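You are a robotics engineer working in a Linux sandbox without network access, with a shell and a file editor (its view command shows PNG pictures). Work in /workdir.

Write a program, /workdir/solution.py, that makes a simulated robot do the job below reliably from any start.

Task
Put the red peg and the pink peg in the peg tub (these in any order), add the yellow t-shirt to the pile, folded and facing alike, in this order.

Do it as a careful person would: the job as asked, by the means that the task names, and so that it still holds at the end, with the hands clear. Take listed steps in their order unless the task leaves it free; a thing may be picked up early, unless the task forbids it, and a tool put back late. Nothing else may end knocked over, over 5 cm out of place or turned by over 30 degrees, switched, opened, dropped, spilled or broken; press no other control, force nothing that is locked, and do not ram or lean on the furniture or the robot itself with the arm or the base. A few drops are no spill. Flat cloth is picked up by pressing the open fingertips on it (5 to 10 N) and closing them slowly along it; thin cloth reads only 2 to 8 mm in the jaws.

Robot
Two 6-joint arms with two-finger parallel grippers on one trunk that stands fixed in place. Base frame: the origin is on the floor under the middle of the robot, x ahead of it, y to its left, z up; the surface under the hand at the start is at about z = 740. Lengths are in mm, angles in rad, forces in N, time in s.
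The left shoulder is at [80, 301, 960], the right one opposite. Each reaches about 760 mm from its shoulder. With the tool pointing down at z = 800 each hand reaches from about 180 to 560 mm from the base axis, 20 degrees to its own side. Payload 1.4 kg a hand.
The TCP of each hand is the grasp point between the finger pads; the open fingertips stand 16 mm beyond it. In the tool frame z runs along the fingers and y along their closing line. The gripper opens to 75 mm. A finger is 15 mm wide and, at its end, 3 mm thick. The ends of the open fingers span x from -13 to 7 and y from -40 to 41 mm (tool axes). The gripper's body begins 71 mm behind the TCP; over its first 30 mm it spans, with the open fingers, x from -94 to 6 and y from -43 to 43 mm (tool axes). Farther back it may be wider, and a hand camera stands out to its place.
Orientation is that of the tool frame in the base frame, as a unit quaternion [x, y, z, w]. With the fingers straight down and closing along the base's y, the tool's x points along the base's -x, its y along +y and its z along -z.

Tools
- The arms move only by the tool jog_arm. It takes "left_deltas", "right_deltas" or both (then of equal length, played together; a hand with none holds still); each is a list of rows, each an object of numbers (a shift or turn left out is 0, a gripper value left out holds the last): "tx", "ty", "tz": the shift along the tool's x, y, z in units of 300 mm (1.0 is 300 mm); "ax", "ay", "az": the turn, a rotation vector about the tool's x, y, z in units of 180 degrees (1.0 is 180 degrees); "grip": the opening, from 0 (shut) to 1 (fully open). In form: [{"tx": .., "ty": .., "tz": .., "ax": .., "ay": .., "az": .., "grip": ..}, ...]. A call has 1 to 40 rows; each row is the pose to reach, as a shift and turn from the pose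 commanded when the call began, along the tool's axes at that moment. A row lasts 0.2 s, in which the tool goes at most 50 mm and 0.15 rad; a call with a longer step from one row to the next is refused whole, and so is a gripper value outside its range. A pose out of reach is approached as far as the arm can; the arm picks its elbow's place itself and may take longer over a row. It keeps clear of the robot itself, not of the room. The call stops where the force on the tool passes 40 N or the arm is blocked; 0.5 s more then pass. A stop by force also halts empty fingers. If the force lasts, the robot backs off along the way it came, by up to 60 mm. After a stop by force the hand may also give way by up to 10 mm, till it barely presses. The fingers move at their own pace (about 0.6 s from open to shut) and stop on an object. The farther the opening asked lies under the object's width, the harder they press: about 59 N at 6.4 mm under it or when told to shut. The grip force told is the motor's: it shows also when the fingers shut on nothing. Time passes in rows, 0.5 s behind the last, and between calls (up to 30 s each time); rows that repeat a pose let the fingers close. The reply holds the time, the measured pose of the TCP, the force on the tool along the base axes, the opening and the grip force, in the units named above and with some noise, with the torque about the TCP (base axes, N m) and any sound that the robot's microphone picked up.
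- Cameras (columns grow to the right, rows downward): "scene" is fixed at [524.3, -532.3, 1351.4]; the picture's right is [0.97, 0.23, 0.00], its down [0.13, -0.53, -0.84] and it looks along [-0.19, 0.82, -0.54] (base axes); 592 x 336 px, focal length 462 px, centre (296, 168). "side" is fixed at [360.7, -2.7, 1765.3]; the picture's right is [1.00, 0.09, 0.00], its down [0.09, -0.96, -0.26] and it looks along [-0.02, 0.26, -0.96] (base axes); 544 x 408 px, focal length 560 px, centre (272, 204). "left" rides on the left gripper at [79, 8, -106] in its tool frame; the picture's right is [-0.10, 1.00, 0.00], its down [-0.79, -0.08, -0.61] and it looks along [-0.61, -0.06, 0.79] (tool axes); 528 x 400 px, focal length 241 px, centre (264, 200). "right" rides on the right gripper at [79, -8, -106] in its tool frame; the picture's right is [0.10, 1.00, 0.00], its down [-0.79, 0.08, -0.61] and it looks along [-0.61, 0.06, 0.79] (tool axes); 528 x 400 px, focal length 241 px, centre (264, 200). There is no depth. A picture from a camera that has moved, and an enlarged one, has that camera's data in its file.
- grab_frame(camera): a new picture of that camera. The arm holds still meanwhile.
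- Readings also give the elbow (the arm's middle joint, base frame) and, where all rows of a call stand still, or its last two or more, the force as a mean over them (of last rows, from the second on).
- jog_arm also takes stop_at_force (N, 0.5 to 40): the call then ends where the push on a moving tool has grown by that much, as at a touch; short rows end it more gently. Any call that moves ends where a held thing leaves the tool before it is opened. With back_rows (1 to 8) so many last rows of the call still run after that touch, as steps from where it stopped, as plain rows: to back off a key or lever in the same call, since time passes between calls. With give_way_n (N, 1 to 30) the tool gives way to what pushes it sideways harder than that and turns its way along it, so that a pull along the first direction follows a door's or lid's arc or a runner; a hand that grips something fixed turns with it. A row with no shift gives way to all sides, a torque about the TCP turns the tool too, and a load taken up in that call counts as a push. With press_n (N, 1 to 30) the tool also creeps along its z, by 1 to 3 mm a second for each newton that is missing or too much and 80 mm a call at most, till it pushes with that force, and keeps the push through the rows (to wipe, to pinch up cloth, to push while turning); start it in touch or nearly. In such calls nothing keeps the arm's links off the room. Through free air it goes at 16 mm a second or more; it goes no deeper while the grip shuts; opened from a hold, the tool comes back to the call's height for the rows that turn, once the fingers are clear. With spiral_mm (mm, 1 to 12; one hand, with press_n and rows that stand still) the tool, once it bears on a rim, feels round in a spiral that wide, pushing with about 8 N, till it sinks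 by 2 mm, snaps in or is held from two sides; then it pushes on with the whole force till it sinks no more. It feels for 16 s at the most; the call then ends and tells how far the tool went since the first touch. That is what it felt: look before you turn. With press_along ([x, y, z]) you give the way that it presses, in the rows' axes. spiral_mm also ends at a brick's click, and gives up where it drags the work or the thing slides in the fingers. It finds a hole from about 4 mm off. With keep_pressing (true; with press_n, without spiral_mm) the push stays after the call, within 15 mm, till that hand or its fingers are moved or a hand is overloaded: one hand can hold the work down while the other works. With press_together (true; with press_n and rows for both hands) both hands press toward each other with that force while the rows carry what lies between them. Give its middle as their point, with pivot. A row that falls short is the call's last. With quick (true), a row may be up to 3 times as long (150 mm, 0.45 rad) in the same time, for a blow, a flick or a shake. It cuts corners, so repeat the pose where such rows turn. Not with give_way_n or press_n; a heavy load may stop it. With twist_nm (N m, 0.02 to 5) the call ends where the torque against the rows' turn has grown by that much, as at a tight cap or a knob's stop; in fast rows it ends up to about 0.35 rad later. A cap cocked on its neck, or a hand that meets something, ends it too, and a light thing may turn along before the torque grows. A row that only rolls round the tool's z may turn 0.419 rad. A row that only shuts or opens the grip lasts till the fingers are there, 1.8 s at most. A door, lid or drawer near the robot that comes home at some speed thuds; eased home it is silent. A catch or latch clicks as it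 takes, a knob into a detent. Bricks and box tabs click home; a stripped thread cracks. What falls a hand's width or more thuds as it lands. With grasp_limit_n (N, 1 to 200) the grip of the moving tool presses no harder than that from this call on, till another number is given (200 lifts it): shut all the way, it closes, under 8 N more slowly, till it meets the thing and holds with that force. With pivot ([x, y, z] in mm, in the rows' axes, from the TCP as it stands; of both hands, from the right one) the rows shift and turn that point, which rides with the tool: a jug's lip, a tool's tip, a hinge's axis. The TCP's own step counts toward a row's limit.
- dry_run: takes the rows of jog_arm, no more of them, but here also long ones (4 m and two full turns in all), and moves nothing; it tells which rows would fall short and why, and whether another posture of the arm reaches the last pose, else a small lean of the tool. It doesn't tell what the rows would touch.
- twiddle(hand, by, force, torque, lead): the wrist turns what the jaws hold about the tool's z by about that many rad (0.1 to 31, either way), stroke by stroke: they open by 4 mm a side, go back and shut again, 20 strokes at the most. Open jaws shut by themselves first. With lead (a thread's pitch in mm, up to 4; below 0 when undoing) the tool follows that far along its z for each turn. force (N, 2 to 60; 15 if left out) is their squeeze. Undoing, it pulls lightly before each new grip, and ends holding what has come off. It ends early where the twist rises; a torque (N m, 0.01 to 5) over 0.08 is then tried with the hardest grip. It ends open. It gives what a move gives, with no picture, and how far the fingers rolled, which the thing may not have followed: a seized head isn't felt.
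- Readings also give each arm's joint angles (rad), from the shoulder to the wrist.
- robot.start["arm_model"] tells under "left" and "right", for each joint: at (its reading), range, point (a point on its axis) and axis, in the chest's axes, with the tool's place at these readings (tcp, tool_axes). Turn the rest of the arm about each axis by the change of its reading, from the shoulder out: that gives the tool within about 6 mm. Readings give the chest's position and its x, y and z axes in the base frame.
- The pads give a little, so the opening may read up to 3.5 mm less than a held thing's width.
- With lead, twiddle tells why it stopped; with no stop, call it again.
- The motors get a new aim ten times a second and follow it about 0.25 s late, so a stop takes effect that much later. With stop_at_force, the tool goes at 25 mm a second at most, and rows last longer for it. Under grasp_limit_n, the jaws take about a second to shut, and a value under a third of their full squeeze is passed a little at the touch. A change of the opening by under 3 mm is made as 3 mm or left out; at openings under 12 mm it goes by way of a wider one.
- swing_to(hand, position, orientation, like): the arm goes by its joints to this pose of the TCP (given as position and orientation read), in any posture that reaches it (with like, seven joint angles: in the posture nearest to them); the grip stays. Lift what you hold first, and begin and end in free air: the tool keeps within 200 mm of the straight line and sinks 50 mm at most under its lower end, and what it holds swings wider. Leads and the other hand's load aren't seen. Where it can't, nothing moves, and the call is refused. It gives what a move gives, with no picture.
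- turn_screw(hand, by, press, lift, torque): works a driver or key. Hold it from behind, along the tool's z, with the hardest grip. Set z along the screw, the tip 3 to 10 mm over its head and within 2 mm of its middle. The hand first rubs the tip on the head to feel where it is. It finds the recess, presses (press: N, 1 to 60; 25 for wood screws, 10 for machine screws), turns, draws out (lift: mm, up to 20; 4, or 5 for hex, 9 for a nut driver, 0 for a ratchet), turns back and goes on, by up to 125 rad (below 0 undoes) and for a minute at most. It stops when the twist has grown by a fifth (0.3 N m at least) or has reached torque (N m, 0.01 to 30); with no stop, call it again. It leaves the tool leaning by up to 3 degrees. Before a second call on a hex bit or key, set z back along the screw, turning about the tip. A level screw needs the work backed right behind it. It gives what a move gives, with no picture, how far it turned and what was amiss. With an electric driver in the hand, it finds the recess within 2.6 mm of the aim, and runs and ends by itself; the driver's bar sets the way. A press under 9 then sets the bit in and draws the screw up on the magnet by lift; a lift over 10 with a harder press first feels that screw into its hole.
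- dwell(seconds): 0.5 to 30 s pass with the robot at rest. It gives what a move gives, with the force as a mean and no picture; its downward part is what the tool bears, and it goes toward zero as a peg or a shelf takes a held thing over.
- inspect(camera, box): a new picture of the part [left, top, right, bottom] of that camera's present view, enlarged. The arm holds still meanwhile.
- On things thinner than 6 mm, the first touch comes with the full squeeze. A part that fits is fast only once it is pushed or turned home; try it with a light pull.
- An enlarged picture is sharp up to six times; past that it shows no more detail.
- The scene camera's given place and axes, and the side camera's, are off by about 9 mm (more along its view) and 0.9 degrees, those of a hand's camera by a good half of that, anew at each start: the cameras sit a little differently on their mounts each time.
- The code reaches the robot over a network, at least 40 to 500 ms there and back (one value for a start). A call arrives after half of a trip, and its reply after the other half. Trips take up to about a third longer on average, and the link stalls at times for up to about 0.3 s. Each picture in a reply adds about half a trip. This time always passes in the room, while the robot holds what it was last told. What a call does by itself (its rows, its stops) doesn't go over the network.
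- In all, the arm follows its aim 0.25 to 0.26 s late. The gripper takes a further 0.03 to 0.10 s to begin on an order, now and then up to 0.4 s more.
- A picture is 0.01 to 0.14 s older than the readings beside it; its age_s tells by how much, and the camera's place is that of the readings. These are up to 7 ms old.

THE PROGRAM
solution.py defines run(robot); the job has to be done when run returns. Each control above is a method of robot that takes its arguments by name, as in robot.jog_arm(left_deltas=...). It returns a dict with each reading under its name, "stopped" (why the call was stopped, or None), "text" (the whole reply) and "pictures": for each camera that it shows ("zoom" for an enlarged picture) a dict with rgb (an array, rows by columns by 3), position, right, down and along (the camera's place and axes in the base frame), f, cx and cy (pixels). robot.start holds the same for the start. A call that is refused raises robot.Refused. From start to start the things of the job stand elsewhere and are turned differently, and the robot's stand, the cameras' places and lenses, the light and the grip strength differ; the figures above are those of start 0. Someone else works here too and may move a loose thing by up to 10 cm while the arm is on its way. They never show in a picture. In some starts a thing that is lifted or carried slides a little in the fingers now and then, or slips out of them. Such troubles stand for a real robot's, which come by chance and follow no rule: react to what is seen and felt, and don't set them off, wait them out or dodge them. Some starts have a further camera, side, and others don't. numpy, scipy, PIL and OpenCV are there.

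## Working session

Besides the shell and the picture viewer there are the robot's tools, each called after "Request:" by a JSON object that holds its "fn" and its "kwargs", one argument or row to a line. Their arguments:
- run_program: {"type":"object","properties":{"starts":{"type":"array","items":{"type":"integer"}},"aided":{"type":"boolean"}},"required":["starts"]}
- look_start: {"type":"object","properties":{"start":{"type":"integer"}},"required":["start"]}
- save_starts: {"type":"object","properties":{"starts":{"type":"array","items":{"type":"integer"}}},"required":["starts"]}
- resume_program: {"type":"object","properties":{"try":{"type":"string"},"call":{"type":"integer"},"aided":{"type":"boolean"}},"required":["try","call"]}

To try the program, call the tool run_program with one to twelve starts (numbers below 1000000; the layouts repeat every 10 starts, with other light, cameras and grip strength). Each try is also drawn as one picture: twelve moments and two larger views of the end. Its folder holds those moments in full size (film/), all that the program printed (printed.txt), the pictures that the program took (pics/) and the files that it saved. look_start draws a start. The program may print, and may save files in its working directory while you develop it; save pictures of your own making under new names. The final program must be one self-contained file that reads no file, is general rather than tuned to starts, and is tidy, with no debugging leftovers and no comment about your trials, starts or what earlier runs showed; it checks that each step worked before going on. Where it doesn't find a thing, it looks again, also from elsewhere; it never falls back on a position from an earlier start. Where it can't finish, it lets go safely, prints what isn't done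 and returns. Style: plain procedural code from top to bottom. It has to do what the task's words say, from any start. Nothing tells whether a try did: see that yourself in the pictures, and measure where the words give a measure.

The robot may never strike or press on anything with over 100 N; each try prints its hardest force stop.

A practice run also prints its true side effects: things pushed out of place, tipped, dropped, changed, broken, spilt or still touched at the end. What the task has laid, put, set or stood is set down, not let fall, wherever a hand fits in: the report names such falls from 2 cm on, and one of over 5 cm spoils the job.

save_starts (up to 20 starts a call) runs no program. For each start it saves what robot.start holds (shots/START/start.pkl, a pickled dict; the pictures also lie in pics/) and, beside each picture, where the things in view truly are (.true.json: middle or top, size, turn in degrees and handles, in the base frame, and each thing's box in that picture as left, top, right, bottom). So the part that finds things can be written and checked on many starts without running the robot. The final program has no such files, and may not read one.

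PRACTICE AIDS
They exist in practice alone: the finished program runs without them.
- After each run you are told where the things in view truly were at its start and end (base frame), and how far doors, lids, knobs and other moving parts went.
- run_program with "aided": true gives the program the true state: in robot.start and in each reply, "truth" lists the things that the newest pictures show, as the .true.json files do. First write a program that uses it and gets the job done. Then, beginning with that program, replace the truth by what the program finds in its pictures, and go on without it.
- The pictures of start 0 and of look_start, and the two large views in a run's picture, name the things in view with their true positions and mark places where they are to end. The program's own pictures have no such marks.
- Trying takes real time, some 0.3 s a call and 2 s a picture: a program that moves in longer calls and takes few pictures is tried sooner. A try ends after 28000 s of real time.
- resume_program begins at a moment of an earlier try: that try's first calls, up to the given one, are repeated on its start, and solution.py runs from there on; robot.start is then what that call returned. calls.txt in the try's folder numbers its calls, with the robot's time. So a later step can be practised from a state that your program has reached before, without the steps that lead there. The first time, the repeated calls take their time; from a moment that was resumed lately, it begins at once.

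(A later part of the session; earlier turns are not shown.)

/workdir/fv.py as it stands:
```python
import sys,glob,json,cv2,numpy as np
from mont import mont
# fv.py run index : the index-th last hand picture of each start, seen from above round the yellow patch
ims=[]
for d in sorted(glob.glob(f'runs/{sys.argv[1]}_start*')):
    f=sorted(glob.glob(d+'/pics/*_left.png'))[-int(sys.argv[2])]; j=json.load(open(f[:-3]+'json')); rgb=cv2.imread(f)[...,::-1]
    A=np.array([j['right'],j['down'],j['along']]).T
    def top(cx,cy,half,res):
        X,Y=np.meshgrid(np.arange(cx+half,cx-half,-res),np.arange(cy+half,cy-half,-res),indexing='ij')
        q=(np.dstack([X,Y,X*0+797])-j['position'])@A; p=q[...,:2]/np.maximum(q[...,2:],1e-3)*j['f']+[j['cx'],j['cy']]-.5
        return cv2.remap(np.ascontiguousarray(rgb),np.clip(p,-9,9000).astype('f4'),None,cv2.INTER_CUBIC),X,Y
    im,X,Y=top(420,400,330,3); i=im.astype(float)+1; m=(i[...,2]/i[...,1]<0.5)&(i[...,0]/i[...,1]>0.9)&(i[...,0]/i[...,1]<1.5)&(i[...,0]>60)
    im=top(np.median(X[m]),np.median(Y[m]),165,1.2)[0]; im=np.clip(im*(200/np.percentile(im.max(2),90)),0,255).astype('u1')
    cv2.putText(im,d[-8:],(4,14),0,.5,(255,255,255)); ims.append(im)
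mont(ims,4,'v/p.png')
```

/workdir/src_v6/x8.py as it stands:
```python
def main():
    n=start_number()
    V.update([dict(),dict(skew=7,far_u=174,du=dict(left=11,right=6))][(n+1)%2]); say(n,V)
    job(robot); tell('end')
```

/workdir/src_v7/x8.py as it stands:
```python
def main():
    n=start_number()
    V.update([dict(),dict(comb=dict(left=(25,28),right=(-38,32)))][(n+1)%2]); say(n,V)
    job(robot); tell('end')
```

```bash
cd /workdir && sed -n 720,1046p solution.py
```

```text
    The left hand looks where it was last seen (near, or None), then where its colour shows, then all over.
    """
    found, places, tried = near, SEARCH_PLACES, []
    for attempt in range(30):
        if found is None and attempt < 2:
            view = look("scene")
            found, places = see(view, near), glimpses(view, colour, z) + places
        places = [place for place in places if all(np.linalg.norm(place - old) > 30 for old in tried)]
        if found is None and not places:
            break
        tried.append(places[0] if found is None else found[:2])
        try:
            view = look_from_above("left", tried[-1], yaw + (0, 30, -30)[attempt % 3], height)
        except Failed:
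            found = None
            continue
        found, places = see(view, near), glimpses(view, colour, z) + places
        if found is not None and is_whole(view, found, z) and np.linalg.norm(found[:2] - tried[-1]) < 70:
            return view, found
    raise Failed(f"the {name} was not found")


def find_peg(name, colour, near):
    return search(name, lambda view, near: see_peg(view, colour, near), colour, near, 0, TABLE, 900)


def find_tub(near):
    return search("peg tub", see_tub, GREEN, near, 70, TUB_RIM, 940)


def find_pile(near, yaw=10):
    return search("pile", see_pile, BLUE, near, yaw, PILE_TOP, 1010)[1]


# ---------------------------------------------------------------- the pegs

def release_pose(tub, across):
    """The tip, yaw and pitch for letting go of a peg in the tub: as low as the fingers fit in over its near wall."""
    out = outward("left", tub)
    side = unit(tub[2] + 90) * np.sign(unit(tub[2] + 90) @ unit(out))
    place, choices = tub[:2] + side * across, []
    for off in (0, -15, 15, -28, 28):
        for yaw in (tub[2] + off - 180, tub[2] + off, tub[2] + off + 180):
            if not -60 <= yaw - out <= 108:
                continue
            try:
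                R = reaching("left", at(place, TABLE + 20), yaw)
            except Failed:
                continue
            roll = np.degrees(np.arctan2(R[:2, 2] @ side, -R[2, 2]))
            pitch = np.degrees(np.arcsin(-R[2, 0]))
            gap = 44 + across - 14 * np.cos(np.radians(roll))
            z = max(TABLE + 8 + 11 * abs(R[2, 1]) + 0.6 * max(pitch - 24, 0),
                    TUB_RIM + 2 + 14 * np.sin(np.radians(roll)) - gap * np.tan(np.radians(70 - max(roll, 0))))
            choices.append((z + 0.15 * abs(off) + 0.2 * abs(pitch), at(place, z), yaw, pitch))
    if not choices:
        raise Failed("the peg tub is out of reach")
    return min(choices, key=lambda c: c[0])[1:]


def holds_peg():
    return 6 < now["left_grip_width"] < 30


def pick_peg(name, colour, near, pitch, pile):
    """Take the peg by its middle, the tool pitched as it will be in the tub as far as there is room."""
    for _ in range(4):
        view, peg = find_peg(name, colour, near)
        floor = TABLE
        if np.all(np.abs(to_frame(pile, peg)) < pile[3:] / 2):
            floor = PILE_TOP
            raised = see_peg(view, colour, peg, floor + PEG_HEIGHT / 2, 45)
            peg = peg if raised is None else raised
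        for tilt in np.arange(min(pitch, 24), -25, -8):
            grip = at(peg[:2] + unit(peg[2]) * tilt / 10, floor + 4)
            try:
                R = reaching("left", grip + UP * 45, peg[2], tilt, peg[2])
            except Failed:
                R = reaching("left", grip + UP * 45, peg[2])
            path = [(at(grip, 860), reaching("left", at(grip, 860), peg[2]), 36.0), (grip + UP * 45, R, None)]
            if is_clear({"left": path + [(grip, R, None)]}):
                break
        else:
            raise Failed(f"the {name} is out of reach")
        move({"left": path}, step=(40, 20))
        near, again = peg, see_peg(look("left"), colour, peg, floor + PEG_HEIGHT / 2, 40)
        if (again is not None and np.all(np.abs(to_frame(peg, again)) < (22, 7))
                and abs(wrap(again[2] - peg[2], 180)) < 14):
            break
    grip[:2] += unit(peg[2] + 90) * (0 if again is None else np.clip(to_frame(peg, again)[1], -7, 7))
    if move({"left": [(grip + UP * 24, R, None), (grip, R, None)]}, step=7):
        settle(["left"], 6)
        move({"left": [(None, None, 0.0)]}, grasp_limit_n=25)
    move({"left": [(grip + UP * 25, None, None), (at(grip, PILE_TOP + 45), path[0][1], None)]}, step=25)
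    return peg, holds_peg()


def place_peg(tub, across, pile):
    """Carry the peg round the pile to the tub, see that the tub is still there, and set the peg down in it."""
    for _ in range(3):
        tip, yaw, _ = release_pose(tub, across)
        above = at(tip[:2] - unit(outward("left", tip)) * 25, TUB_RIM + 65)
        corner = np.array([min(tip[0], pile[0] + 170), min(tip[1], pile[1] - 130), PILE_TOP + 45])
        way = [corner, above] if arms["left"]["aim"][0][0] < corner[0] - 60 else [above]
        path = [(p, reaching("left", p, yaw + outward("left", p) - outward("left", above)), None) for p in way]
        if not move({"left": path}, step=35) or not holds_peg():
            return tub
        labels = top_view(look("left"), tub[:3], (-60, 60, -36, 36), TUB_RIM - 8)
        if np.mean(labels == GREEN) > 0.2 and np.mean(labels == BARE) < 0.1:
            break
        tub = find_tub(tub)[1]
    tip, yaw, _ = release_pose(tub, across)
    R = reaching("left", tip + UP * 5, yaw)
    over = at(tip[:2] - unit(outward("left", tip)) * 6, TUB_RIM + 25)
    move({"left": [(over, reaching("left", over, yaw), None), (tip, R, None)]}, step=(15, 8))
    settle(["left"], 8)
    move({"left": [(None, None, now["left_grip_width"] + 10), (None, None, None),
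                   (tip - R[:, 2] * 12 + UP * 25, None, None), (above, reaching("left", above, yaw), None)]},
         step=20, grasp_limit_n=200)
    return tub


def is_in_tub(view, colour, tub):
    return (top_view(view, tub[:3], (-66, 66, -42, 42), TABLE + 20) == colour).sum() > 120


def put_pegs_in_tub(pile):
    """Lay the pegs side by side in the tub, each so many mm beyond its middle line."""
    pegs = {"red peg": (RED, 16), "pink peg": (PINK, -2)}
    view, tub = find_tub(None)
    for name, (colour, across) in pegs.items():
        peg = None
        for _ in range(5):
            if is_in_tub(view, colour, tub):
                break
            peg, held = pick_peg(name, colour, peg, release_pose(tub, across)[2], pile)
            if held:
                view, tub = find_tub(place_peg(tub, across, pile))
    for name, (colour, _) in pegs.items():
        if not is_in_tub(view, colour, tub):
            raise Failed(f"the {name} is not in the tub")


# ---------------------------------------------------------------- handling cloth

# The forces in N with which the fingertips bear down on the cloth and sweep it together.
PINCH_PUSH = 9.0
SWEEP_PUSH = 4.0

# A pinch at the cloth's edge: where the outer finger stands, the way it sweeps, the tool, its opening,
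# its roll, and the least width that shows all layers to be in the jaws.
Grip = namedtuple("Grip", "point way tool opening roll least")


def holds_cloth(hand, least=0.9):
    return least < now[hand + "_grip_width"] < 14


def over_grip(grip, z):
    return at(grip.point + grip.way * grip.opening / 2, z)


def press_down(grips):
    """Set the open fingertips down, the outer one on the table and the inner one on the cloth."""
    def leg(grip, height, push=0.0):
        R = swing(grip.roll, heading(grip.way)) @ grip.tool
        return over_grip(grip, CLOTH + height), R, grip.opening, -UP * push

    for _ in range(2):
        move({h: [leg(g, 45), leg(g, 18)] for h, g in grips.items()}, step=(35, 10))
        settle(grips)
        move({h: [leg(g, 1)] + [leg(g, 0, PINCH_PUSH * k / 3) for k in (1, 2, 3)] for h, g in grips.items()}, step=4)
        if all(np.linalg.norm((pose(h)[0] - over_grip(g, 0))[:2]) < 9 for h, g in grips.items()):
            break


def sweep(hand, grip):
    """The path that shuts the hand with its inner finger standing still, rolling to keep the outer one down."""
    start = over_grip(grip, np.clip(pose(hand)[0][2] - 1, TABLE - 6, TABLE + 6))
    stages = ((0.1, 0.9, 0.7), (0.3, 0.72, 1), (0.5, 0.54, 1), (0.7, 0.36, 1), (1, 0, 0.7), (1, 0, 0.3))
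    return [(start + at(grip.way * part * grip.opening / 2, -part),
             swing(grip.roll / max(gap, 0.55), heading(grip.way)) @ grip.tool, gap * grip.opening,
             at(grip.way * SWEEP_PUSH * share, -PINCH_PUSH)) for part, gap, share in stages]


def aim_again(hand, grip):
    """The grip moved to where the hand's camera now sees the edge, and a little wider."""
    labels = top_view(look(hand), np.r_[grip.point, heading(grip.way)], (-15, 50, -4, 4), CLOTH + 2)
    cloth = np.flatnonzero(np.mean(labels == YELLOW, axis=1) > 0.5)
    ahead = cloth[0] - 15 - 8 if len(cloth) > 10 else 0
    return grip._replace(point=grip.point + grip.way * ahead, opening=grip.opening + 5, roll=grip.roll - 1.5,
                         least=0.9 * grip.least)


def pinch(grips):
    """Pinch up the cloth with each hand's grip. Gives where each inner finger took hold."""
    move({h: [(over_grip(g, CLOTH + 85), g.tool, g.opening)] for h, g in grips.items()})
    holds = {}
    for _ in range(4):
        press_down(grips)
        holds.update({h: pose(h)[0][:2] + g.way * g.opening / 2 for h, g in grips.items()})
        shut = move({h: sweep(h, g) for h, g in grips.items()}, grasp_limit_n=200)
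        grips = {h: g for h, g in grips.items() if not (shut and holds_cloth(h, g.least))}
        if not grips:
            return holds
        move({h: [(arms[h]["aim"][0] + UP * 7, None, 22.0), (None, None, None),
                  (at(g.point, CLOTH + 10), g.tool, None), (over_grip(g, CLOTH + 55), None, g.opening)]
              for h, g in grips.items()}, step=(10, 10, 10, 25))
        grips = {h: aim_again(h, g) for h, g in grips.items()}
    raise Failed("the yellow t-shirt could not be pinched up")


def carry(paths, step):
    """Play paths with cloth in the hands; after a stop, go on from the nearest point."""
    step = np.resize(step, len(next(iter(paths.values()))))
    for _ in range(3):
        if move(paths, step):
            return
        done = np.argmin(sum(np.linalg.norm([leg[0] - pose(h)[0] for leg in paths[h]], axis=1) for h in paths))
        paths, step = {h: path[done:] for h, path in paths.items()}, step[done:]
    raise Failed("a hand was held up while it carried the yellow t-shirt")


def let_go(combs, onward):
    """Open the hands, brush each turned edge flat by combs[hand] mm along onward, and take them away."""
    paths = {}
    for hand, comb in combs.items():
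        tip = arms[hand]["aim"][0] + at(onward * comb, 0)
        back = at(-unit(outward(hand, tip)), 0)
        places = (tip, tip + UP * 28 + back * 4, tip + UP * 75 + back * (70 if tip[0] > 340 else 40))
        paths[hand] = [(None, None, 24.0), (None, None, None)] + [(p, None, None) for p in places]
    move(paths, step=(40, 40, 15, 20, 40))
    rest(*combs)


def over_fold(reach, bulge):
    """The way of a held edge over its fold line, as (distance past the line, height), the cloth hanging slack."""
    part = np.linspace(-0.75, 1, 8)
    return np.c_[part * reach, (1 - np.abs(part)) * (reach + 4 * bulge * np.abs(part))]


def look_at_shirt(frame, middle, hand="left"):
    return look_from_above(hand, to_base(frame, middle), frame[2] - SIDE[hand] * 85, 1000)


def find_flat_shirt(frame, side):
    """The shirt's frame, fitted to its edges on the side that is still flat. It is searched for if it has moved."""
    for _ in range(3):
        views = [look_at_shirt(frame, (225, v)) for v in ((150, 0) if side > 0 else (-60,))]
        rest("left")
        found, share = fit_shirt(views, frame, side)
        labels = np.array([top_view(view, found, (10, 400, -140, 140), CLOTH) for view in views])
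        if share > 0.7 and np.mean(labels[labels != UNKNOWN] == YELLOW) > 0.95:
            return found
        found = search_shirt(views + [look("scene")])
        frame = frame if found is None else found
    raise Failed("the yellow t-shirt does not lie flat where it can be seen")


def yellow_outline(views, frame, z):
    """The largest patch of yellow, as points of a frame."""
    box = (-160, 560, -330, 330)
    votes = sum((labels == YELLOW) * 1.0 - (labels == BARE) for labels in (top_view(v, frame, box, z) for v in views))
    found = blobs(cv2.morphologyEx((votes > 0).astype(np.uint8), cv2.MORPH_OPEN, np.ones((5, 5), np.uint8)), 9)
    if not found:
        raise Failed("the yellow t-shirt is lost from view")
    return found[0] + [box[0], box[2]]


def border(points, axis, sign, first, last):
    """The patch's border on one side along an axis, as (place across, place along) from first to last across."""
    across = np.floor(points[:, 1 - axis]).astype(int)
    found = [(k + 0.5, sign * (sign * points[across == k, axis]).max())
             for k in range(int(first), int(last), 2) if (across == k).any()]
    if len(found) < 3:
        raise Failed("the yellow t-shirt does not lie as expected")
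    return np.array(found)


def edge_at(points, axis, sign, first, last):
    return np.median(border(points, axis, sign, first, last)[:, 1])


# ---------------------------------------------------------------- folding
# The shirt lies back up, its hem toward the robot. The right sleeve is turned in, the left side is folded
# over, and the hem is laid on the shoulders. The right side goes under as the shirt is laid on the pile.

# Where both hands reach all of the shirt: the middle of its hem, and how far it is drawn toward there at most.
WORK_HEM = np.array([255.0, 15.0])
LONGEST_DRAG = 110.0

# The fold lines, as v: for the cuff on either side (1 is left), and for the left side seam.
FOLD_LINE = {1: 89.0, -1: -160.0}
SEAM_LINE = 101.0

# The half fold: its length, how far inside the left edge the hem is laid, and how far the hem is skewed.
FOLDED_LENGTH = 233.0
HEM_INSET = 14.0
HEM_SKEW = 7.0


def side_hands(side):
    """The hand for the cuff and the hand for the side seam."""
    return HANDS if side > 0 else HANDS[::-1]


def seam_place(frame):
    """How far up from the hem a hand has room to take the side seam."""
    return max(25, 286 - frame[0])


def take_side(frame, side, edges):
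    """Pinch the cuff, the side seam or both, at each hand's point of the edge. Gives the holds in the frame."""
    grips = {}
    for hand, (u, v) in edges.items():
        yaw, tilt, opening, roll = (-8, 6, 28, 3.5) if hand == side_hands(side)[0] else (50, 31, 38, 2.5)
        point, yaw = to_base(frame, (u, v + side * 4)), frame[2] + side * yaw
        R = reaching(hand, at(point, CLOTH + 85), yaw, tilt, yaw)
        grips[hand] = Grip(point, unit(yaw - side * 90), R, opening, roll, 1.5)
    return {h: to_frame(frame, p) for h, p in pinch(grips).items()}


def drag_by_side(frame, side, goal):
    """Take the flat side with both hands and draw the shirt to the goal frame. Gives the holds."""
    for _ in range(3):
        edges = zip(side_hands(side), (CUFF_CORNER - [3, 2], (seam_place(frame), HEM_CORNER[1])))
```

```bash
cd /workdir && ls runs | tail -14; ls runs/049_start205 runs/049_start205/film; cat runs/049_start205/printed.txt; cat summ.py; cat pb.py
```

```text
048_start158
048_start159
049_start200
049_start201
049_start202
049_start203
049_start204
049_start205
049_start206
049_start207
049_start208
049_start209
049_start211
049_start212
runs/049_start205:
calls.txt
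film
film.png
pics
printed.txt
solution.py

runs/049_start205/film:
00_0s.png
01_28s.png
02_46s.png
03_61s.png
04_86s.png
05_103s.png
06_136s.png
07_163s.png
08_207s.png
09_264s.png
10_311s.png
11_378s.png
The yellow t-shirt's edges are seen within 7 mm of the pile's.
Done.
import json,glob,sys,pickle
for i in range(20):
    th={}
    for f in glob.glob(f'shots/{i}/pics/*.true.json'):
        d=json.load(open(f))
        for t in (d if isinstance(d,list) else d['things']):
            th[t['name']]=t
    s=pickle.load(open(f'shots/{i}/start.pkl','rb'))
    print('==',i,s['left_position'],s['right_position'],list(s['pictures']))
    if i<10:
      for n,t in th.items():
        print('  ',{k:v for k,v in t.items() if k!='box'})
import pickle,glob,sys,os,re,numpy as np
os.chdir('/tmp/w'); sys.path.insert(0,'/workdir')
import solution as S
from rr import views
for d in sorted(glob.glob(f'/workdir/runs/{sys.argv[1]}_start*')):
    out=[]
    for m in sys.argv[2:]:
        for n in views(d,m):
            v=pickle.load(open(f'{d}/{n}.pkl','rb'))
            p=S.see_pile(v,np.array([400,400])); 
            out.append((m,None if p is None else (p.round().astype(int).tolist(),bool(S.is_whole(v,p,S.PILE_TOP)))))
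    print(d[-8:],out)
```

```bash
cd /workdir && for f in runs/049_start205/*.txt runs/049_start205/*.json; do echo "== $f"; tail -c 2500 $f; done
```

```text
== runs/049_start205/calls.txt
8 95.8 s jog_arm
69 96.8 s dwell
70 96.9 s grab_frame
71 97.1 s dry_run
72 99.1 s jog_arm
73 100.2 s dwell
74 100.3 s grab_frame
75 102.6 s jog_arm
76 104.3 s jog_arm
77 105.9 s jog_arm
78 110.9 s jog_arm
79 112.0 s dwell
80 112.0 s grab_frame
81 115.1 s jog_arm
82 115.9 s jog_arm
83 116.7 s jog_arm
84 119.2 s jog_arm
85 121.2 s jog_arm
86 122.3 s dwell
87 122.4 s grab_frame
88 127.8 s jog_arm
89 129.0 s dwell
90 129.1 s grab_frame
91 132.9 s jog_arm
92 136.0 s jog_arm
93 137.6 s jog_arm
94 139.8 s jog_arm
95 141.6 s jog_arm
96 143.8 s jog_arm
97 144.8 s dwell
98 144.9 s grab_frame
99 146.4 s jog_arm
100 147.1 s jog_arm
101 149.3 s jog_arm
102 151.1 s jog_arm
103 153.6 s jog_arm
104 155.8 s jog_arm
105 159.4 s jog_arm
106 162.8 s jog_arm
107 165.9 s jog_arm
108 168.8 s jog_arm
109 172.3 s jog_arm
110 173.3 s dwell
111 173.4 s grab_frame
112 177.4 s jog_arm
113 180.8 s jog_arm
114 181.9 s dwell
115 182.0 s grab_frame
116 183.7 s jog_arm
117 184.7 s dwell
118 184.8 s grab_frame
119 188.7 s jog_arm
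120 192.3 s jog_arm
121 193.9 s jog_arm
122 194.7 s jog_arm
123 196.9 s jog_arm
124 198.7 s jog_arm
125 199.9 s jog_arm
126 206.5 s jog_arm
127 209.7 s jog_arm
128 213.3 s jog_arm
129 216.8 s jog_arm
130 217.9 s dwell
131 217.9 s grab_frame
132 221.8 s jog_arm
133 225.7 s jog_arm
134 227.2 s jog_arm
135 228.0 s jog_arm
136 228.9 s jog_arm
137 231.1 s jog_arm
138 232.9 s jog_arm
139 236.1 s jog_arm
140 237.2 s dwell
141 237.3 s grab_frame
142 238.4 s dwell
143 238.5 s grab_frame
144 243.0 s jog_arm
145 250.8 s jog_arm
146 254.5 s jog_arm
147 258.1 s jog_arm
148 259.1 s dwell
149 259.2 s grab_frame
150 262.9 s jog_arm
151 264.0 s dwell
152 264.1 s grab_frame
153 267.5 s jog_arm
154 270.1 s jog_arm
155 278.3 s jog_arm
156 280.3 s jog_arm
157 286.1 s jog_arm
158 287.2 s dwell
159 287.3 s grab_frame
160 289.3 s jog_arm
161 290.4 s dwell
162 290.5 s grab_frame
163 294.2 s jog_arm
164 297.4 s jog_arm
165 299.1 s jog_arm
166 299.9 s jog_arm
167 300.6 s jog_arm
168 302.8 s jog_arm
169 304.6 s jog_arm
170 310.9 s jog_arm
171 315.4 s jog_arm
172 319.2 s jog_arm
173 322.2 s jog_arm
174 324.9 s jog_arm
175 328.8 s jog_arm
176 331.9 s jog_arm
177 335.3 s jog_arm
178 338.5 s jog_arm
179 342.1 s jog_arm
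180 346.1 s jog_arm
181 348.2 s jog_arm
182 351.2 s jog_arm
183 354.4 s jog_arm
184 355.5 s dwell
185 355.6 s grab_frame
186 358.1 s jog_arm
187 360.6 s jog_arm
188 368.9 s jog_arm
189 370.9 s jog_arm
190 374.6 s jog_arm
191 375.6 s dwell
192 375.7 s grab_frame
193 377.5 s jog_arm
== runs/049_start205/printed.txt
The yellow t-shirt's edges are seen within 7 mm of the pile's.
Done.
== runs/049_start205/*.jsontail: cannot open 'runs/049_start205/*.json' for reading: No such file or directory
```

View /workdir/runs/049_start205/film.png

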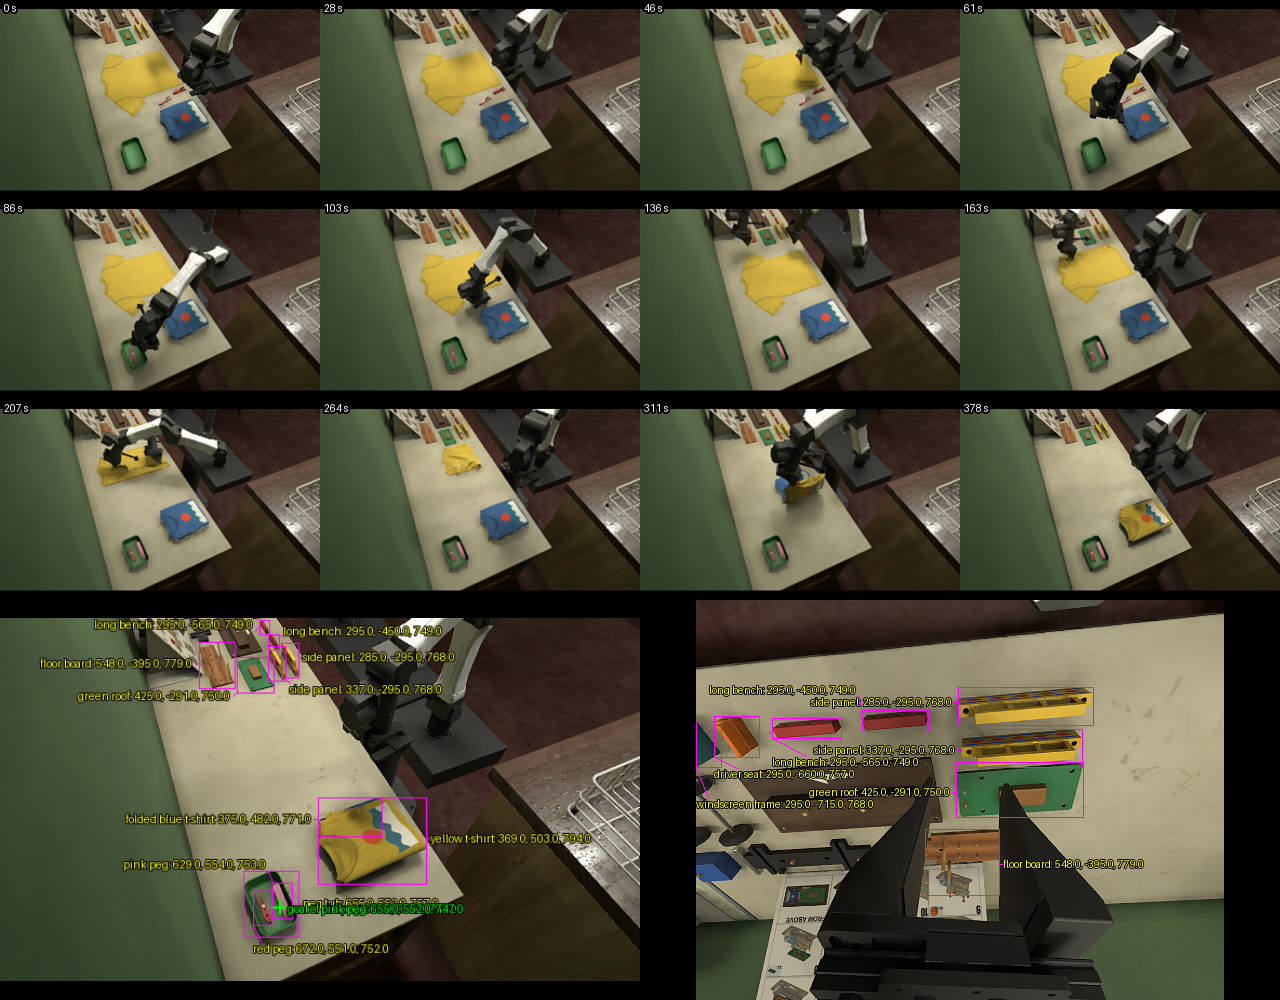

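```bash
cd /workdir && python3 fv.py 049 2 && cp v/p.png v/p_before.png; cat mk.sh mkfinal.sh; cat x8.py src/x8.py 2>/dev/null | head -80; ls src; grep -n "#dev" src/*.py | head -50
```

```text
#!/bin/sh
cd /workdir/src && cat a_head.py b_arm.py c_see.py d_pegs.py $(ls e_*.py 2>/dev/null) z_dev.py $1 > ../solution.py && python3 -m py_compile ../solution.py
#!/bin/sh
cd /workdir/src && cat a_head.py b_arm.py c_see.py d_pegs.py e_cloth.py | grep -v '#dev' | python3 -c "
import sys,re
s=re.sub(r'\\n+(# -{20})',r'\\n\\n\\n\\1',sys.stdin.read().rstrip())
sys.stdout.write(s+chr(10))" > ${1:-../solution.py}
def main():
    n=start_number(); say(n)
    job(robot); tell('end')
a_head.py
b_arm.py
c_see.py
d_pegs.py
e_cloth.py
st.py
x1.py
x10.py
x11.py
x12.py
x13.py
x2.py
x3.py
x4.py
x5.py
x6.py
x7.py
x8.py
x9.py
z_dev.py
src/b_arm.py:191:        trace(paths)  #dev
src/b_arm.py:212:        trace([hand]); say("realigned", arms[hand]["adrift"])  #dev
src/b_arm.py:223:    if "short" in reply["text"]: say("  dry", reply["text"][:260])  #dev
src/c_see.py:92:    seen(reply)  #dev
src/c_see.py:248:    say("calibration", np.round(errors, 1), x[24:].round(1), np.degrees(x[:6]).round(1), np.degrees(x[12:18]).round(1))  #dev
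src/d_pegs.py:67:        say("search", name, attempt, tried[-1].round())  #dev
src/d_pegs.py:143:        say(name, peg.round(), None if again is None else again.round())  #dev
src/d_pegs.py:166:        say("tub", tub.round(), np.bincount(labels.ravel(), minlength=8))  #dev
src/e_cloth.py:49:    say("aim again", hand, ahead)  #dev
src/e_cloth.py:64:            say("holds", [now[h + "_grip_width"] for h in HANDS])  #dev
src/e_cloth.py:66:        say("MISSED", list(grips), [now[h + "_grip_width"] for h in HANDS])  #dev
src/e_cloth.py:114:        say("flat", frame.round(1), found.round(1), share, np.mean(labels[labels != UNKNOWN] == YELLOW))  #dev
src/e_cloth.py:191:            say("holds", holds)  #dev
src/e_cloth.py:225:        say("strip" if side > 0 else "sleeve", border(points, 1, side, 10, 420)[::20, 1].round())  #dev
src/e_cloth.py:248:    say("holds", holds, "shift", shift)  #dev
src/e_cloth.py:297:    say("bundle", corner.round(1), "length", length, "edge", edge[::10, 1].round(), np.ptp(points, axis=0))  #dev
src/e_cloth.py:362:        say("moved", goal.round(1), pile.round(1))  #dev
src/e_cloth.py:378:    say("holds", holds)  #dev
src/e_cloth.py:424:    say("placed", edges.T.round().ravel())  #dev
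src/e_cloth.py:432:    say("home", home.round())  #dev
src/e_cloth.py:435:    say("pile", pile.round(1))  #dev
src/e_cloth.py:440:        tell("bundle")  #dev
src/e_cloth.py:443:        tell("laid")  #dev
src/e_cloth.py:445:        tell("pressed")  #dev
src/e_cloth.py:453:    sideview(pile)  #dev
src/e_cloth.py:455:    say("final")  #dev
```

View /workdir/v/p_before.png

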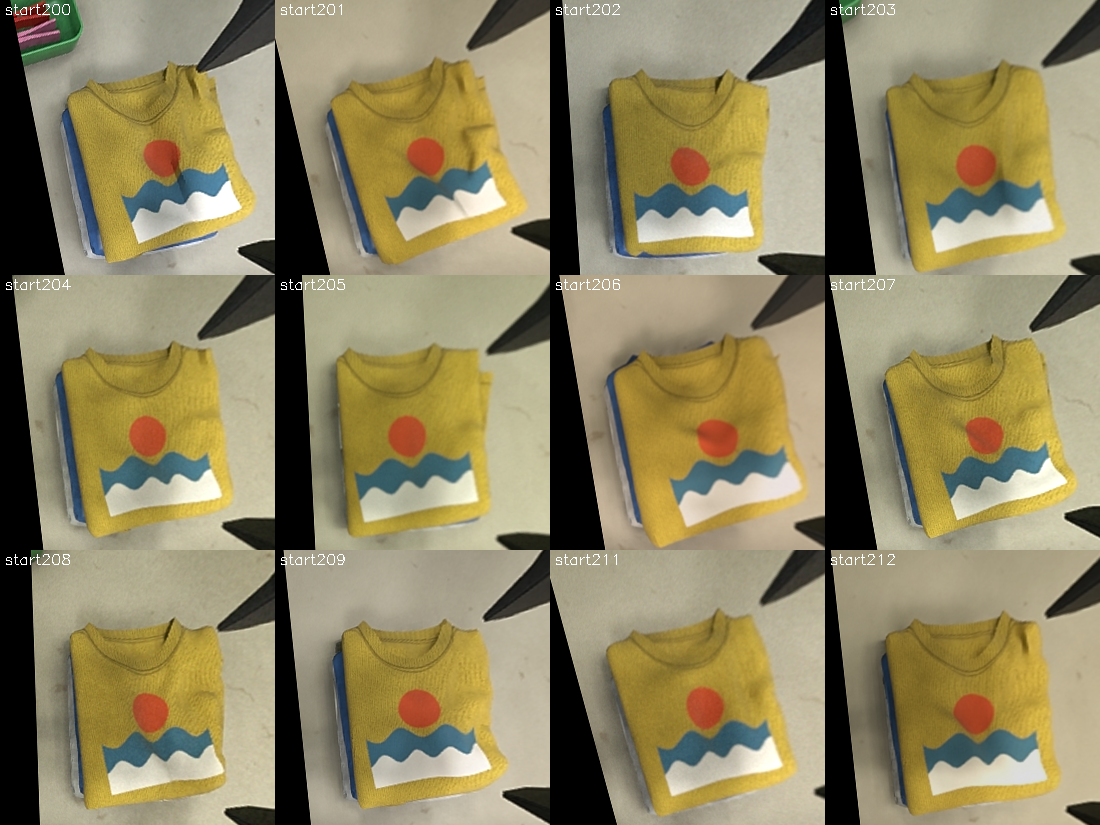

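```bash
cd /workdir/src && cat z_dev.py; for f in x9 x10 x11 x12 x13 st; do echo "=== $f"; cat $f.py; done; cd ..; cat rr.py; ls runs | sed 's/_start.*//' | uniq -c | tail -22
```

```text
import time, pickle, traceback
T0=time.time(); LOG=open('log.txt','w',buffering=1); NP=[0]; TRUTH={}
np.set_printoptions(suppress=True,linewidth=200)
import builtins
def say(*a): builtins.print(*a,file=LOG)
print=say
def trace(paths):
    import sys
    s=f"  {sys._getframe(2).f_code.co_name}:{sys._getframe(2).f_lineno} t={now['time']} r={time.time()-T0:.0f}"
    for h in paths:
        p=pose(h)[0]; s+=f" |{h[0]} {p.round().astype(int)} e{(p-arms[h]['aim'][0]).round().astype(int)} F{np.round(now[h+'_force']).astype(int)} w{now[h+'_grip_width']}"
    say(s,now['stopped'] or '')
    for l in now['text'].split('\n'):
        if l and not l.startswith(('time','left_','right_','chest','left joints','right joints','truth','stops so far','stopped')): say('    >',l[:300])
def seen(reply):
    for t in reply.get('truth',[]): TRUTH[t['name']]=t
_as_view=as_view
def as_view(camera,picture):
    v=_as_view(camera,picture); NP[0]+=1
    c,R=camera_pose(v); pickle.dump(dict(v,place=c,axes=R,link=None,raw={k:v[k] for k in('place','axes','link')},truth=dict(TRUTH)),open(f'view{NP[0]:03d}_{camera}.pkl','wb')); say(f'  view{NP[0]:03d}_{camera}')
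    return v
def shirt_truth():
    t=TRUTH.get('yellow t-shirt')
    if t: say('   truth',np.array(t['own_corners']).astype(int).tolist(),t['neck'],t['top_z'])
job=run
def sideview(near):
    rest('left'); go('right',at(to_base(near,(0,-215)),860),tool(near[2]+80,35)); look('right'); say('sideview'); rest('right')
def run(the_robot):
    global robot
    robot=the_robot; seen(robot.start)
    try: main()
    except Exception: say(traceback.format_exc())
def devlook(*cams):
    for c in cams:
        if c in robot.start['pictures']: seen(robot.grab_frame(camera=c))
    shirt_truth()
def start_number():
    import os,re
    m=re.search(r'start(\d+)',os.getcwd()); say('cwd',os.getcwd())
    return int(m.group(1)) if m else int(sum(robot.start['left_position'])*10)

def tell(name):
    if 'truth' not in robot.start: return
    seen(robot.grab_frame(camera='scene')); t=TRUTH['yellow t-shirt']; b=TRUTH['folded blue t-shirt']; f=np.array([*b['centre'][:2],b['yaw']+90])
    say('TELL',name,t['top_z'],'neck',to_frame(f,t['neck']).round(),'centre',to_frame(f,t['centre']).round(),'corners',to_frame(f,t['corners']).round().astype(int).tolist(),'ends',to_frame(f,t['own_corners']).round().astype(int).tolist(),t['lies_open'])
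=== x9
import glob
def state(run):
    set_up_arms()
    d=f'/workdir/runs/{run}'; import re
    log=open(d+'/log.txt').read()
    vs=[pickle.load(open(f,'rb')) for f in sorted(glob.glob(d+'/view*.pkl'))]
    vs=[dict(v,**v['raw']) for v in vs]; k=len(re.findall(r'view\d+_',log[:log.index('calibration')]))
    frame=np.array([float(a) for a in re.search(r'^calibration \[.*?\] \[(.*?)\]',log,re.M).group(1).split()])
    calibrate({'left':vs[k-10:k-5],'right':vs[k-5:k]},frame)
    for h in HANDS:
        aim_at_reading(h); arms[h]['sent']=command(h,joints(h),np.zeros(6),np.zeros(3)); arms[h]['opening']=float(np.clip(now[h+'_grip_width'],0,75))
    return np.array([float(a) for a in re.search(r'^pile \[(.*?)\]',log,re.M).group(1).split()])

def nudge(pile,shift,push,ahead):
    way=unit(pile[2]+heading(shift)); yaw=wrap(heading(way)+30,180)-30
    p=at(pile[:2]+way*ahead,PILE_TOP+12); R=reaching('left',p+UP*50,yaw)
    go('left',p+UP*55,R,75.0)
    move({'left':[(p+UP*20,R,None),(p+UP*6,R,None),(p,R,None,-UP*push)]},step=(12,5,3))
    q=p+at(way*np.linalg.norm(shift),0)
    move({'left':[(q,R,None,-UP*push),(q,R,None,-UP*push)]},step=4)
    move({'left':[(q+UP*50,R,None)]},step=10)
    rest('left'); tell(str(shift)); lies_neatly(pile)
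def main():
    pile=state('027_start40'); say('pile',pile)
    V['pats']=(-88,-45); press_flat(pile); tell('pressed'); lies_neatly(pile)
    nudge(pile,np.array([0,14]),3,45)
    nudge(pile,np.array([14,0]),3,40)
    nudge(pile,np.array([0,-14]),3,45)
=== x10
import glob
def state(run):
    set_up_arms()
    d=f'/workdir/runs/{run}'; import re
    log=open(d+'/log.txt').read()
    vs=[pickle.load(open(f,'rb')) for f in sorted(glob.glob(d+'/view*.pkl'))]
    vs=[dict(v,**v['raw']) for v in vs]; k=len(re.findall(r'view\d+_',log[:log.index('calibration')]))
    frame=np.array([float(a) for a in re.search(r'^calibration \[.*?\] \[(.*?)\]',log,re.M).group(1).split()])
    calibrate({'left':vs[k-10:k-5],'right':vs[k-5:k]},frame)
    for h in HANDS:
        aim_at_reading(h); arms[h]['sent']=command(h,joints(h),np.zeros(6),np.zeros(3)); arms[h]['opening']=float(np.clip(now[h+'_grip_width'],0,75))
    g=lambda n:np.array([float(a) for a in re.search('^'+n+r' \[(.*?)\]',log,re.M).group(1).split()])
    return g('pile'),g('home')
def allp(n):
    tell(n)
    say('   ',[(k,np.round(t['centre'],1).tolist(),t.get('yaw')) for k,t in TRUTH.items() if 'shirt' in k])
def push2(pile,goal,step,parts):
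    s = np.sign(goal[1] - pile[1])
    def pusher(frame, gap, z, push=0.0):
        tip = at(to_base(frame, (0, -s * (PILE_SIZE[1] / 2 + gap))), z)
        yaw = np.clip(frame[2] - s * 90, outward("left", tip) - 122, outward("left", tip) + 112)
        return tip, (reaching("left", tip, yaw) if s < 0 else tool(yaw, -11)), None, -UP * push
    go("left", *pusher(pile, 34, 850)[:2], 75.0, clear=870)
    move({"left": [pusher(pile, 34, TABLE + 25), pusher(pile, 34, TABLE + 3), pusher(pile, 34, TABLE, 7)]}, step=(20, 7, 3))
    low = np.clip(pose("left")[0][2], TABLE - 5, TABLE + 10) + 11
    allp('down')
    route=[pusher(frame, -1, low) for frame in pile_route(pile, goal)]
    move({"left": [pusher(pile, 34, low),route[0]]}, step=[6, 7]); allp('touch')
    for a,b in parts:
        move({"left": route[a:b]}, step=step); allp(f'part{b}')
    look('left')
    tip = arms["left"]["aim"][0] + at(unit(goal[2] - s * 90) * 28, 4)
    move({"left": [(tip, None, None), (at(tip, 865), reaching("left", at(tip, 865), goal[2] - s * 85), None)]}, step=(10, 30))
    allp('off')
def main():
    pile,home=state('032_start70'); say('pile',pile,home); allp('start')
    push2(pile,home,30,[(1,11)])
=== x11
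import glob
def state(run):
    set_up_arms()
    d=f'/workdir/runs/{run}'; import re
    log=open(d+'/log.txt').read()
    vs=[pickle.load(open(f,'rb')) for f in sorted(glob.glob(d+'/view*.pkl'))]
    vs=[dict(v,**v['raw']) for v in vs]; k=len(re.findall(r'view\d+_',log[:log.index('calibration')]))
    frame=np.array([float(a) for a in re.search(r'^calibration \[.*?\] \[(.*?)\]',log,re.M).group(1).split()])
    calibrate({'left':vs[k-10:k-5],'right':vs[k-5:k]},frame)
    for h in HANDS:
        aim_at_reading(h); arms[h]['sent']=command(h,joints(h),np.zeros(6),np.zeros(3)); arms[h]['opening']=float(np.clip(now[h+'_grip_width'],0,75))
    g=lambda n:np.array([float(a) for a in re.search('^'+n+r' \[(.*?)\]',log,re.M).group(1).split()])
    return g('pile'),g('home')

def held(run):
    import re
    pile,home=state(run); log=open(f'/workdir/runs/{run}/log.txt').read()
    m=re.findall(r'^bundle \[(.*?)\] length (\S+)',log,re.M)[-1]; corner=np.array(m[0].split(),float); length=float(m[1])
    holds=eval(re.findall(r'^holds (\{.*\})',log,re.M)[-1],{'array':np.array})
    for h in HANDS: arms[h]['opening']=0.0
    return pile,home,corner,length,holds
def main():
    pile,home,corner,length,holds=held('032_start68')
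    V.update(skew=7,far_u=174,du=dict(left=11,right=6))
    lay_on_pile(corner,length,pile,holds); tell('held'); look('left'); look('right')
    onward = at(unit(pile[2] - 90), 0)
    for hand in ("right", "left"):
        tip = arms[hand]["aim"][0]
        if hand == "left":
            move({hand: [(tip, tool(pile[2] + 4, 45, pile[2] + 74), None)]}); tell('tilted')
        tip = tip + onward * V["lay_comb"]
        move({hand: [(None, None, 22.0), (None, None, None)]}); tell('opened'); look(hand)
        move({hand: [(tip, None, None)]},step=10); tell('combed'); look(hand)
        move({hand: [(tip + onward * 25 + UP * 8, None, None)]},step=14); tell('out'); look(hand)
        move({hand: [(at(tip + onward * 110, 870), tool(0, 25, 60), None)]})
        rest(hand); tell('away')
    lies_neatly(pile)
=== x12
def tour():
    for h,s in SIDE.items():
        go(h,np.array([500,s*200,860.]),reaching(h,np.array([500,s*200,860.]),0)); go(h,np.array([300,s*100,850.]),tool(s*-40,10)); rest(h)
def main():
    set_up_arms(); rest(*HANDS); tour()
    for h in HANDS: arms[h]['adrift']=True
    rest(*HANDS); tour()
    say('short rows'); say(move({'left':[(np.array([150,150,900.]),tool(-40),None),(np.array([40,40,900.]),tool(-40),None)]})); rest('left')
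    say('force stop'); go('left',np.array([560,330,830.]),reaching('left',np.array([560,330,760.]),0),0.0); say(move({'left':[(np.array([560,330,700.]),None,None)]},step=5,stop_at_force=8)); say(now['text'][:900]); rest(*HANDS); tour()
=== x13
def main():
    global look
    set_up_arms(); find_shirt_and_calibrate(); real=look
    def blind(c):
        v=real(c)
        if c=='scene': v['labels'][:]=UNKNOWN
        return v
    for mode in (real,blind):
        look=mode; rest(*HANDS); say('MODE',mode.__name__)
        try:
            say('FOUND pile',find_pile(None).round()); say('FOUND tub',find_tub(None)[1].round())
            say('FOUND red',find_peg('red peg',RED,None)[1].round()); find_tub(np.array([640.,480])); say('FOUND pink',find_peg('pink peg',PINK,None)[1].round())
        except Failed as e: say('FAILED',e)
    rest(*HANDS)
=== st
import glob
def state(run):
    set_up_arms()
    d=f'/workdir/runs/{run}'; import re
    log=open(d+'/log.txt').read()
    vs=[pickle.load(open(f,'rb')) for f in sorted(glob.glob(d+'/view*.pkl'))]
    vs=[dict(v,**v['raw']) for v in vs]; k=len(re.findall(r'view\d+_',log[:log.index('calibration')]))
    frame=np.array([float(a) for a in re.search(r'^calibration \[.*?\] \[(.*?)\]',log,re.M).group(1).split()])
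    calibrate({'left':vs[k-10:k-5],'right':vs[k-5:k]},frame)
    for h in HANDS:
        aim_at_reading(h); arms[h]['sent']=command(h,joints(h),np.zeros(6),np.zeros(3)); arms[h]['opening']=float(np.clip(now[h+'_grip_width'],0,75))
    g=lambda n:np.array([float(a) for a in re.search('^'+n+r' \[(.*?)\]',log,re.M).group(1).split()])
    return g('pile'),g('home')

def held(run):
    import re
    pile,home=state(run); log=open(f'/workdir/runs/{run}/log.txt').read()
    m=re.findall(r'^bundle \[(.*?)\] length (\S+)',log,re.M)[-1]; corner=np.array(m[0].split(),float); length=float(m[1])
    holds=eval(re.findall(r'^holds (\{.*\})',log,re.M)[-1],{'array':np.array})
    for h in HANDS: arms[h]['opening']=0.0
    return pile,home,corner,length,holds
import sys,glob,pickle,cv2,numpy as np,re
from mont import mont
# rr.py cols mm_per_px x0,x1,y0,y1,z run marker...   (marker: text of a log line; takes the view just before it; '$' = last view)
def rect(v,box,res):
    x0,x1,y0,y1,z=box; X,Y=np.meshgrid(np.arange(x1,x0,-res),np.arange(y1,y0,-res),indexing='ij')
    d=(np.dstack([X,Y,X*0+z])-v['place'])@v['axes']; p=d[...,:2]/np.maximum(d[...,2:],1e-3)*v['f']+v['centre']-.5
    im=cv2.remap(v['rgb'],np.clip(p,-9,9000).astype('f4'),None,cv2.INTER_CUBIC)
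    g=200/max(1,np.percentile(im.max(2),90)); im=np.clip(im*g,0,255).astype('u1')
    for x in range(int(x0//50+1)*50,int(x1),50):
        for y in range(int(y0//50+1)*50,int(y1),50): cv2.circle(im,(int((y1-y)/res),int((x1-x)/res)),1,(0,0,255) if y else (255,0,0),-1)
    return im
def views(d,marker):
    last=None; out=[]
    for l in open(d+'/log.txt'):
        m=re.match(r'\s+(view\d+_(left|right))',l)
        if m: last=m.group(1)
        elif last and l.startswith(marker): out.append(last)
    return [last] if marker=='$' else out
if __name__=='__main__':
    cols=int(sys.argv[1]); res=float(sys.argv[2]); box=eval(sys.argv[3]); ims=[]
    for m in sys.argv[5:]:
        for d in sorted(sum((glob.glob(f'runs/{r}*') for r in sys.argv[4].split(',')),[])):
            for n in views(d,m):
                v=pickle.load(open(f'{d}/{n}.pkl','rb')); b=box
                if box[0]<0:
                    p=[float(a) for a in re.search(r'^pile \[(.*)\]',open(d+'/log.txt').read(),re.M).group(1).split()]; b=(p[0]+box[0],p[0]+box[1],p[1]+box[2],p[1]+box[3],box[4])
                im=rect(v,b,res)
                if box[0]<0:
                    c,s=np.cos(np.radians(p[2])),np.sin(np.radians(p[2])); q=np.array([(-114,-94),(114,-94),(114,94),(-114,94)])@[[c,s],[-s,c]]+p[:2]
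                    cv2.polylines(im,[np.c_[(b[3]-q[:,1])/res,(b[1]-q[:,0])/res].astype('i4')],True,(255,0,255),1)
                cv2.putText(im,d[5:].replace('_start',' s')+' '+n[4:7],(4,14),0,.5,(255,255,255)); ims.append(im)
    mont(ims,cols,'v/p.png'); print(len(ims))
      1 028
      1 029
      1 030
     12 031
     12 032
      1 033
      1 034
      1 035
      1 036
      1 037
     12 038
      1 039
      1 040
      1 041
      1 042
      1 043
     12 044
     12 045
      8 046
      1 047
      8 048
     12 049
```

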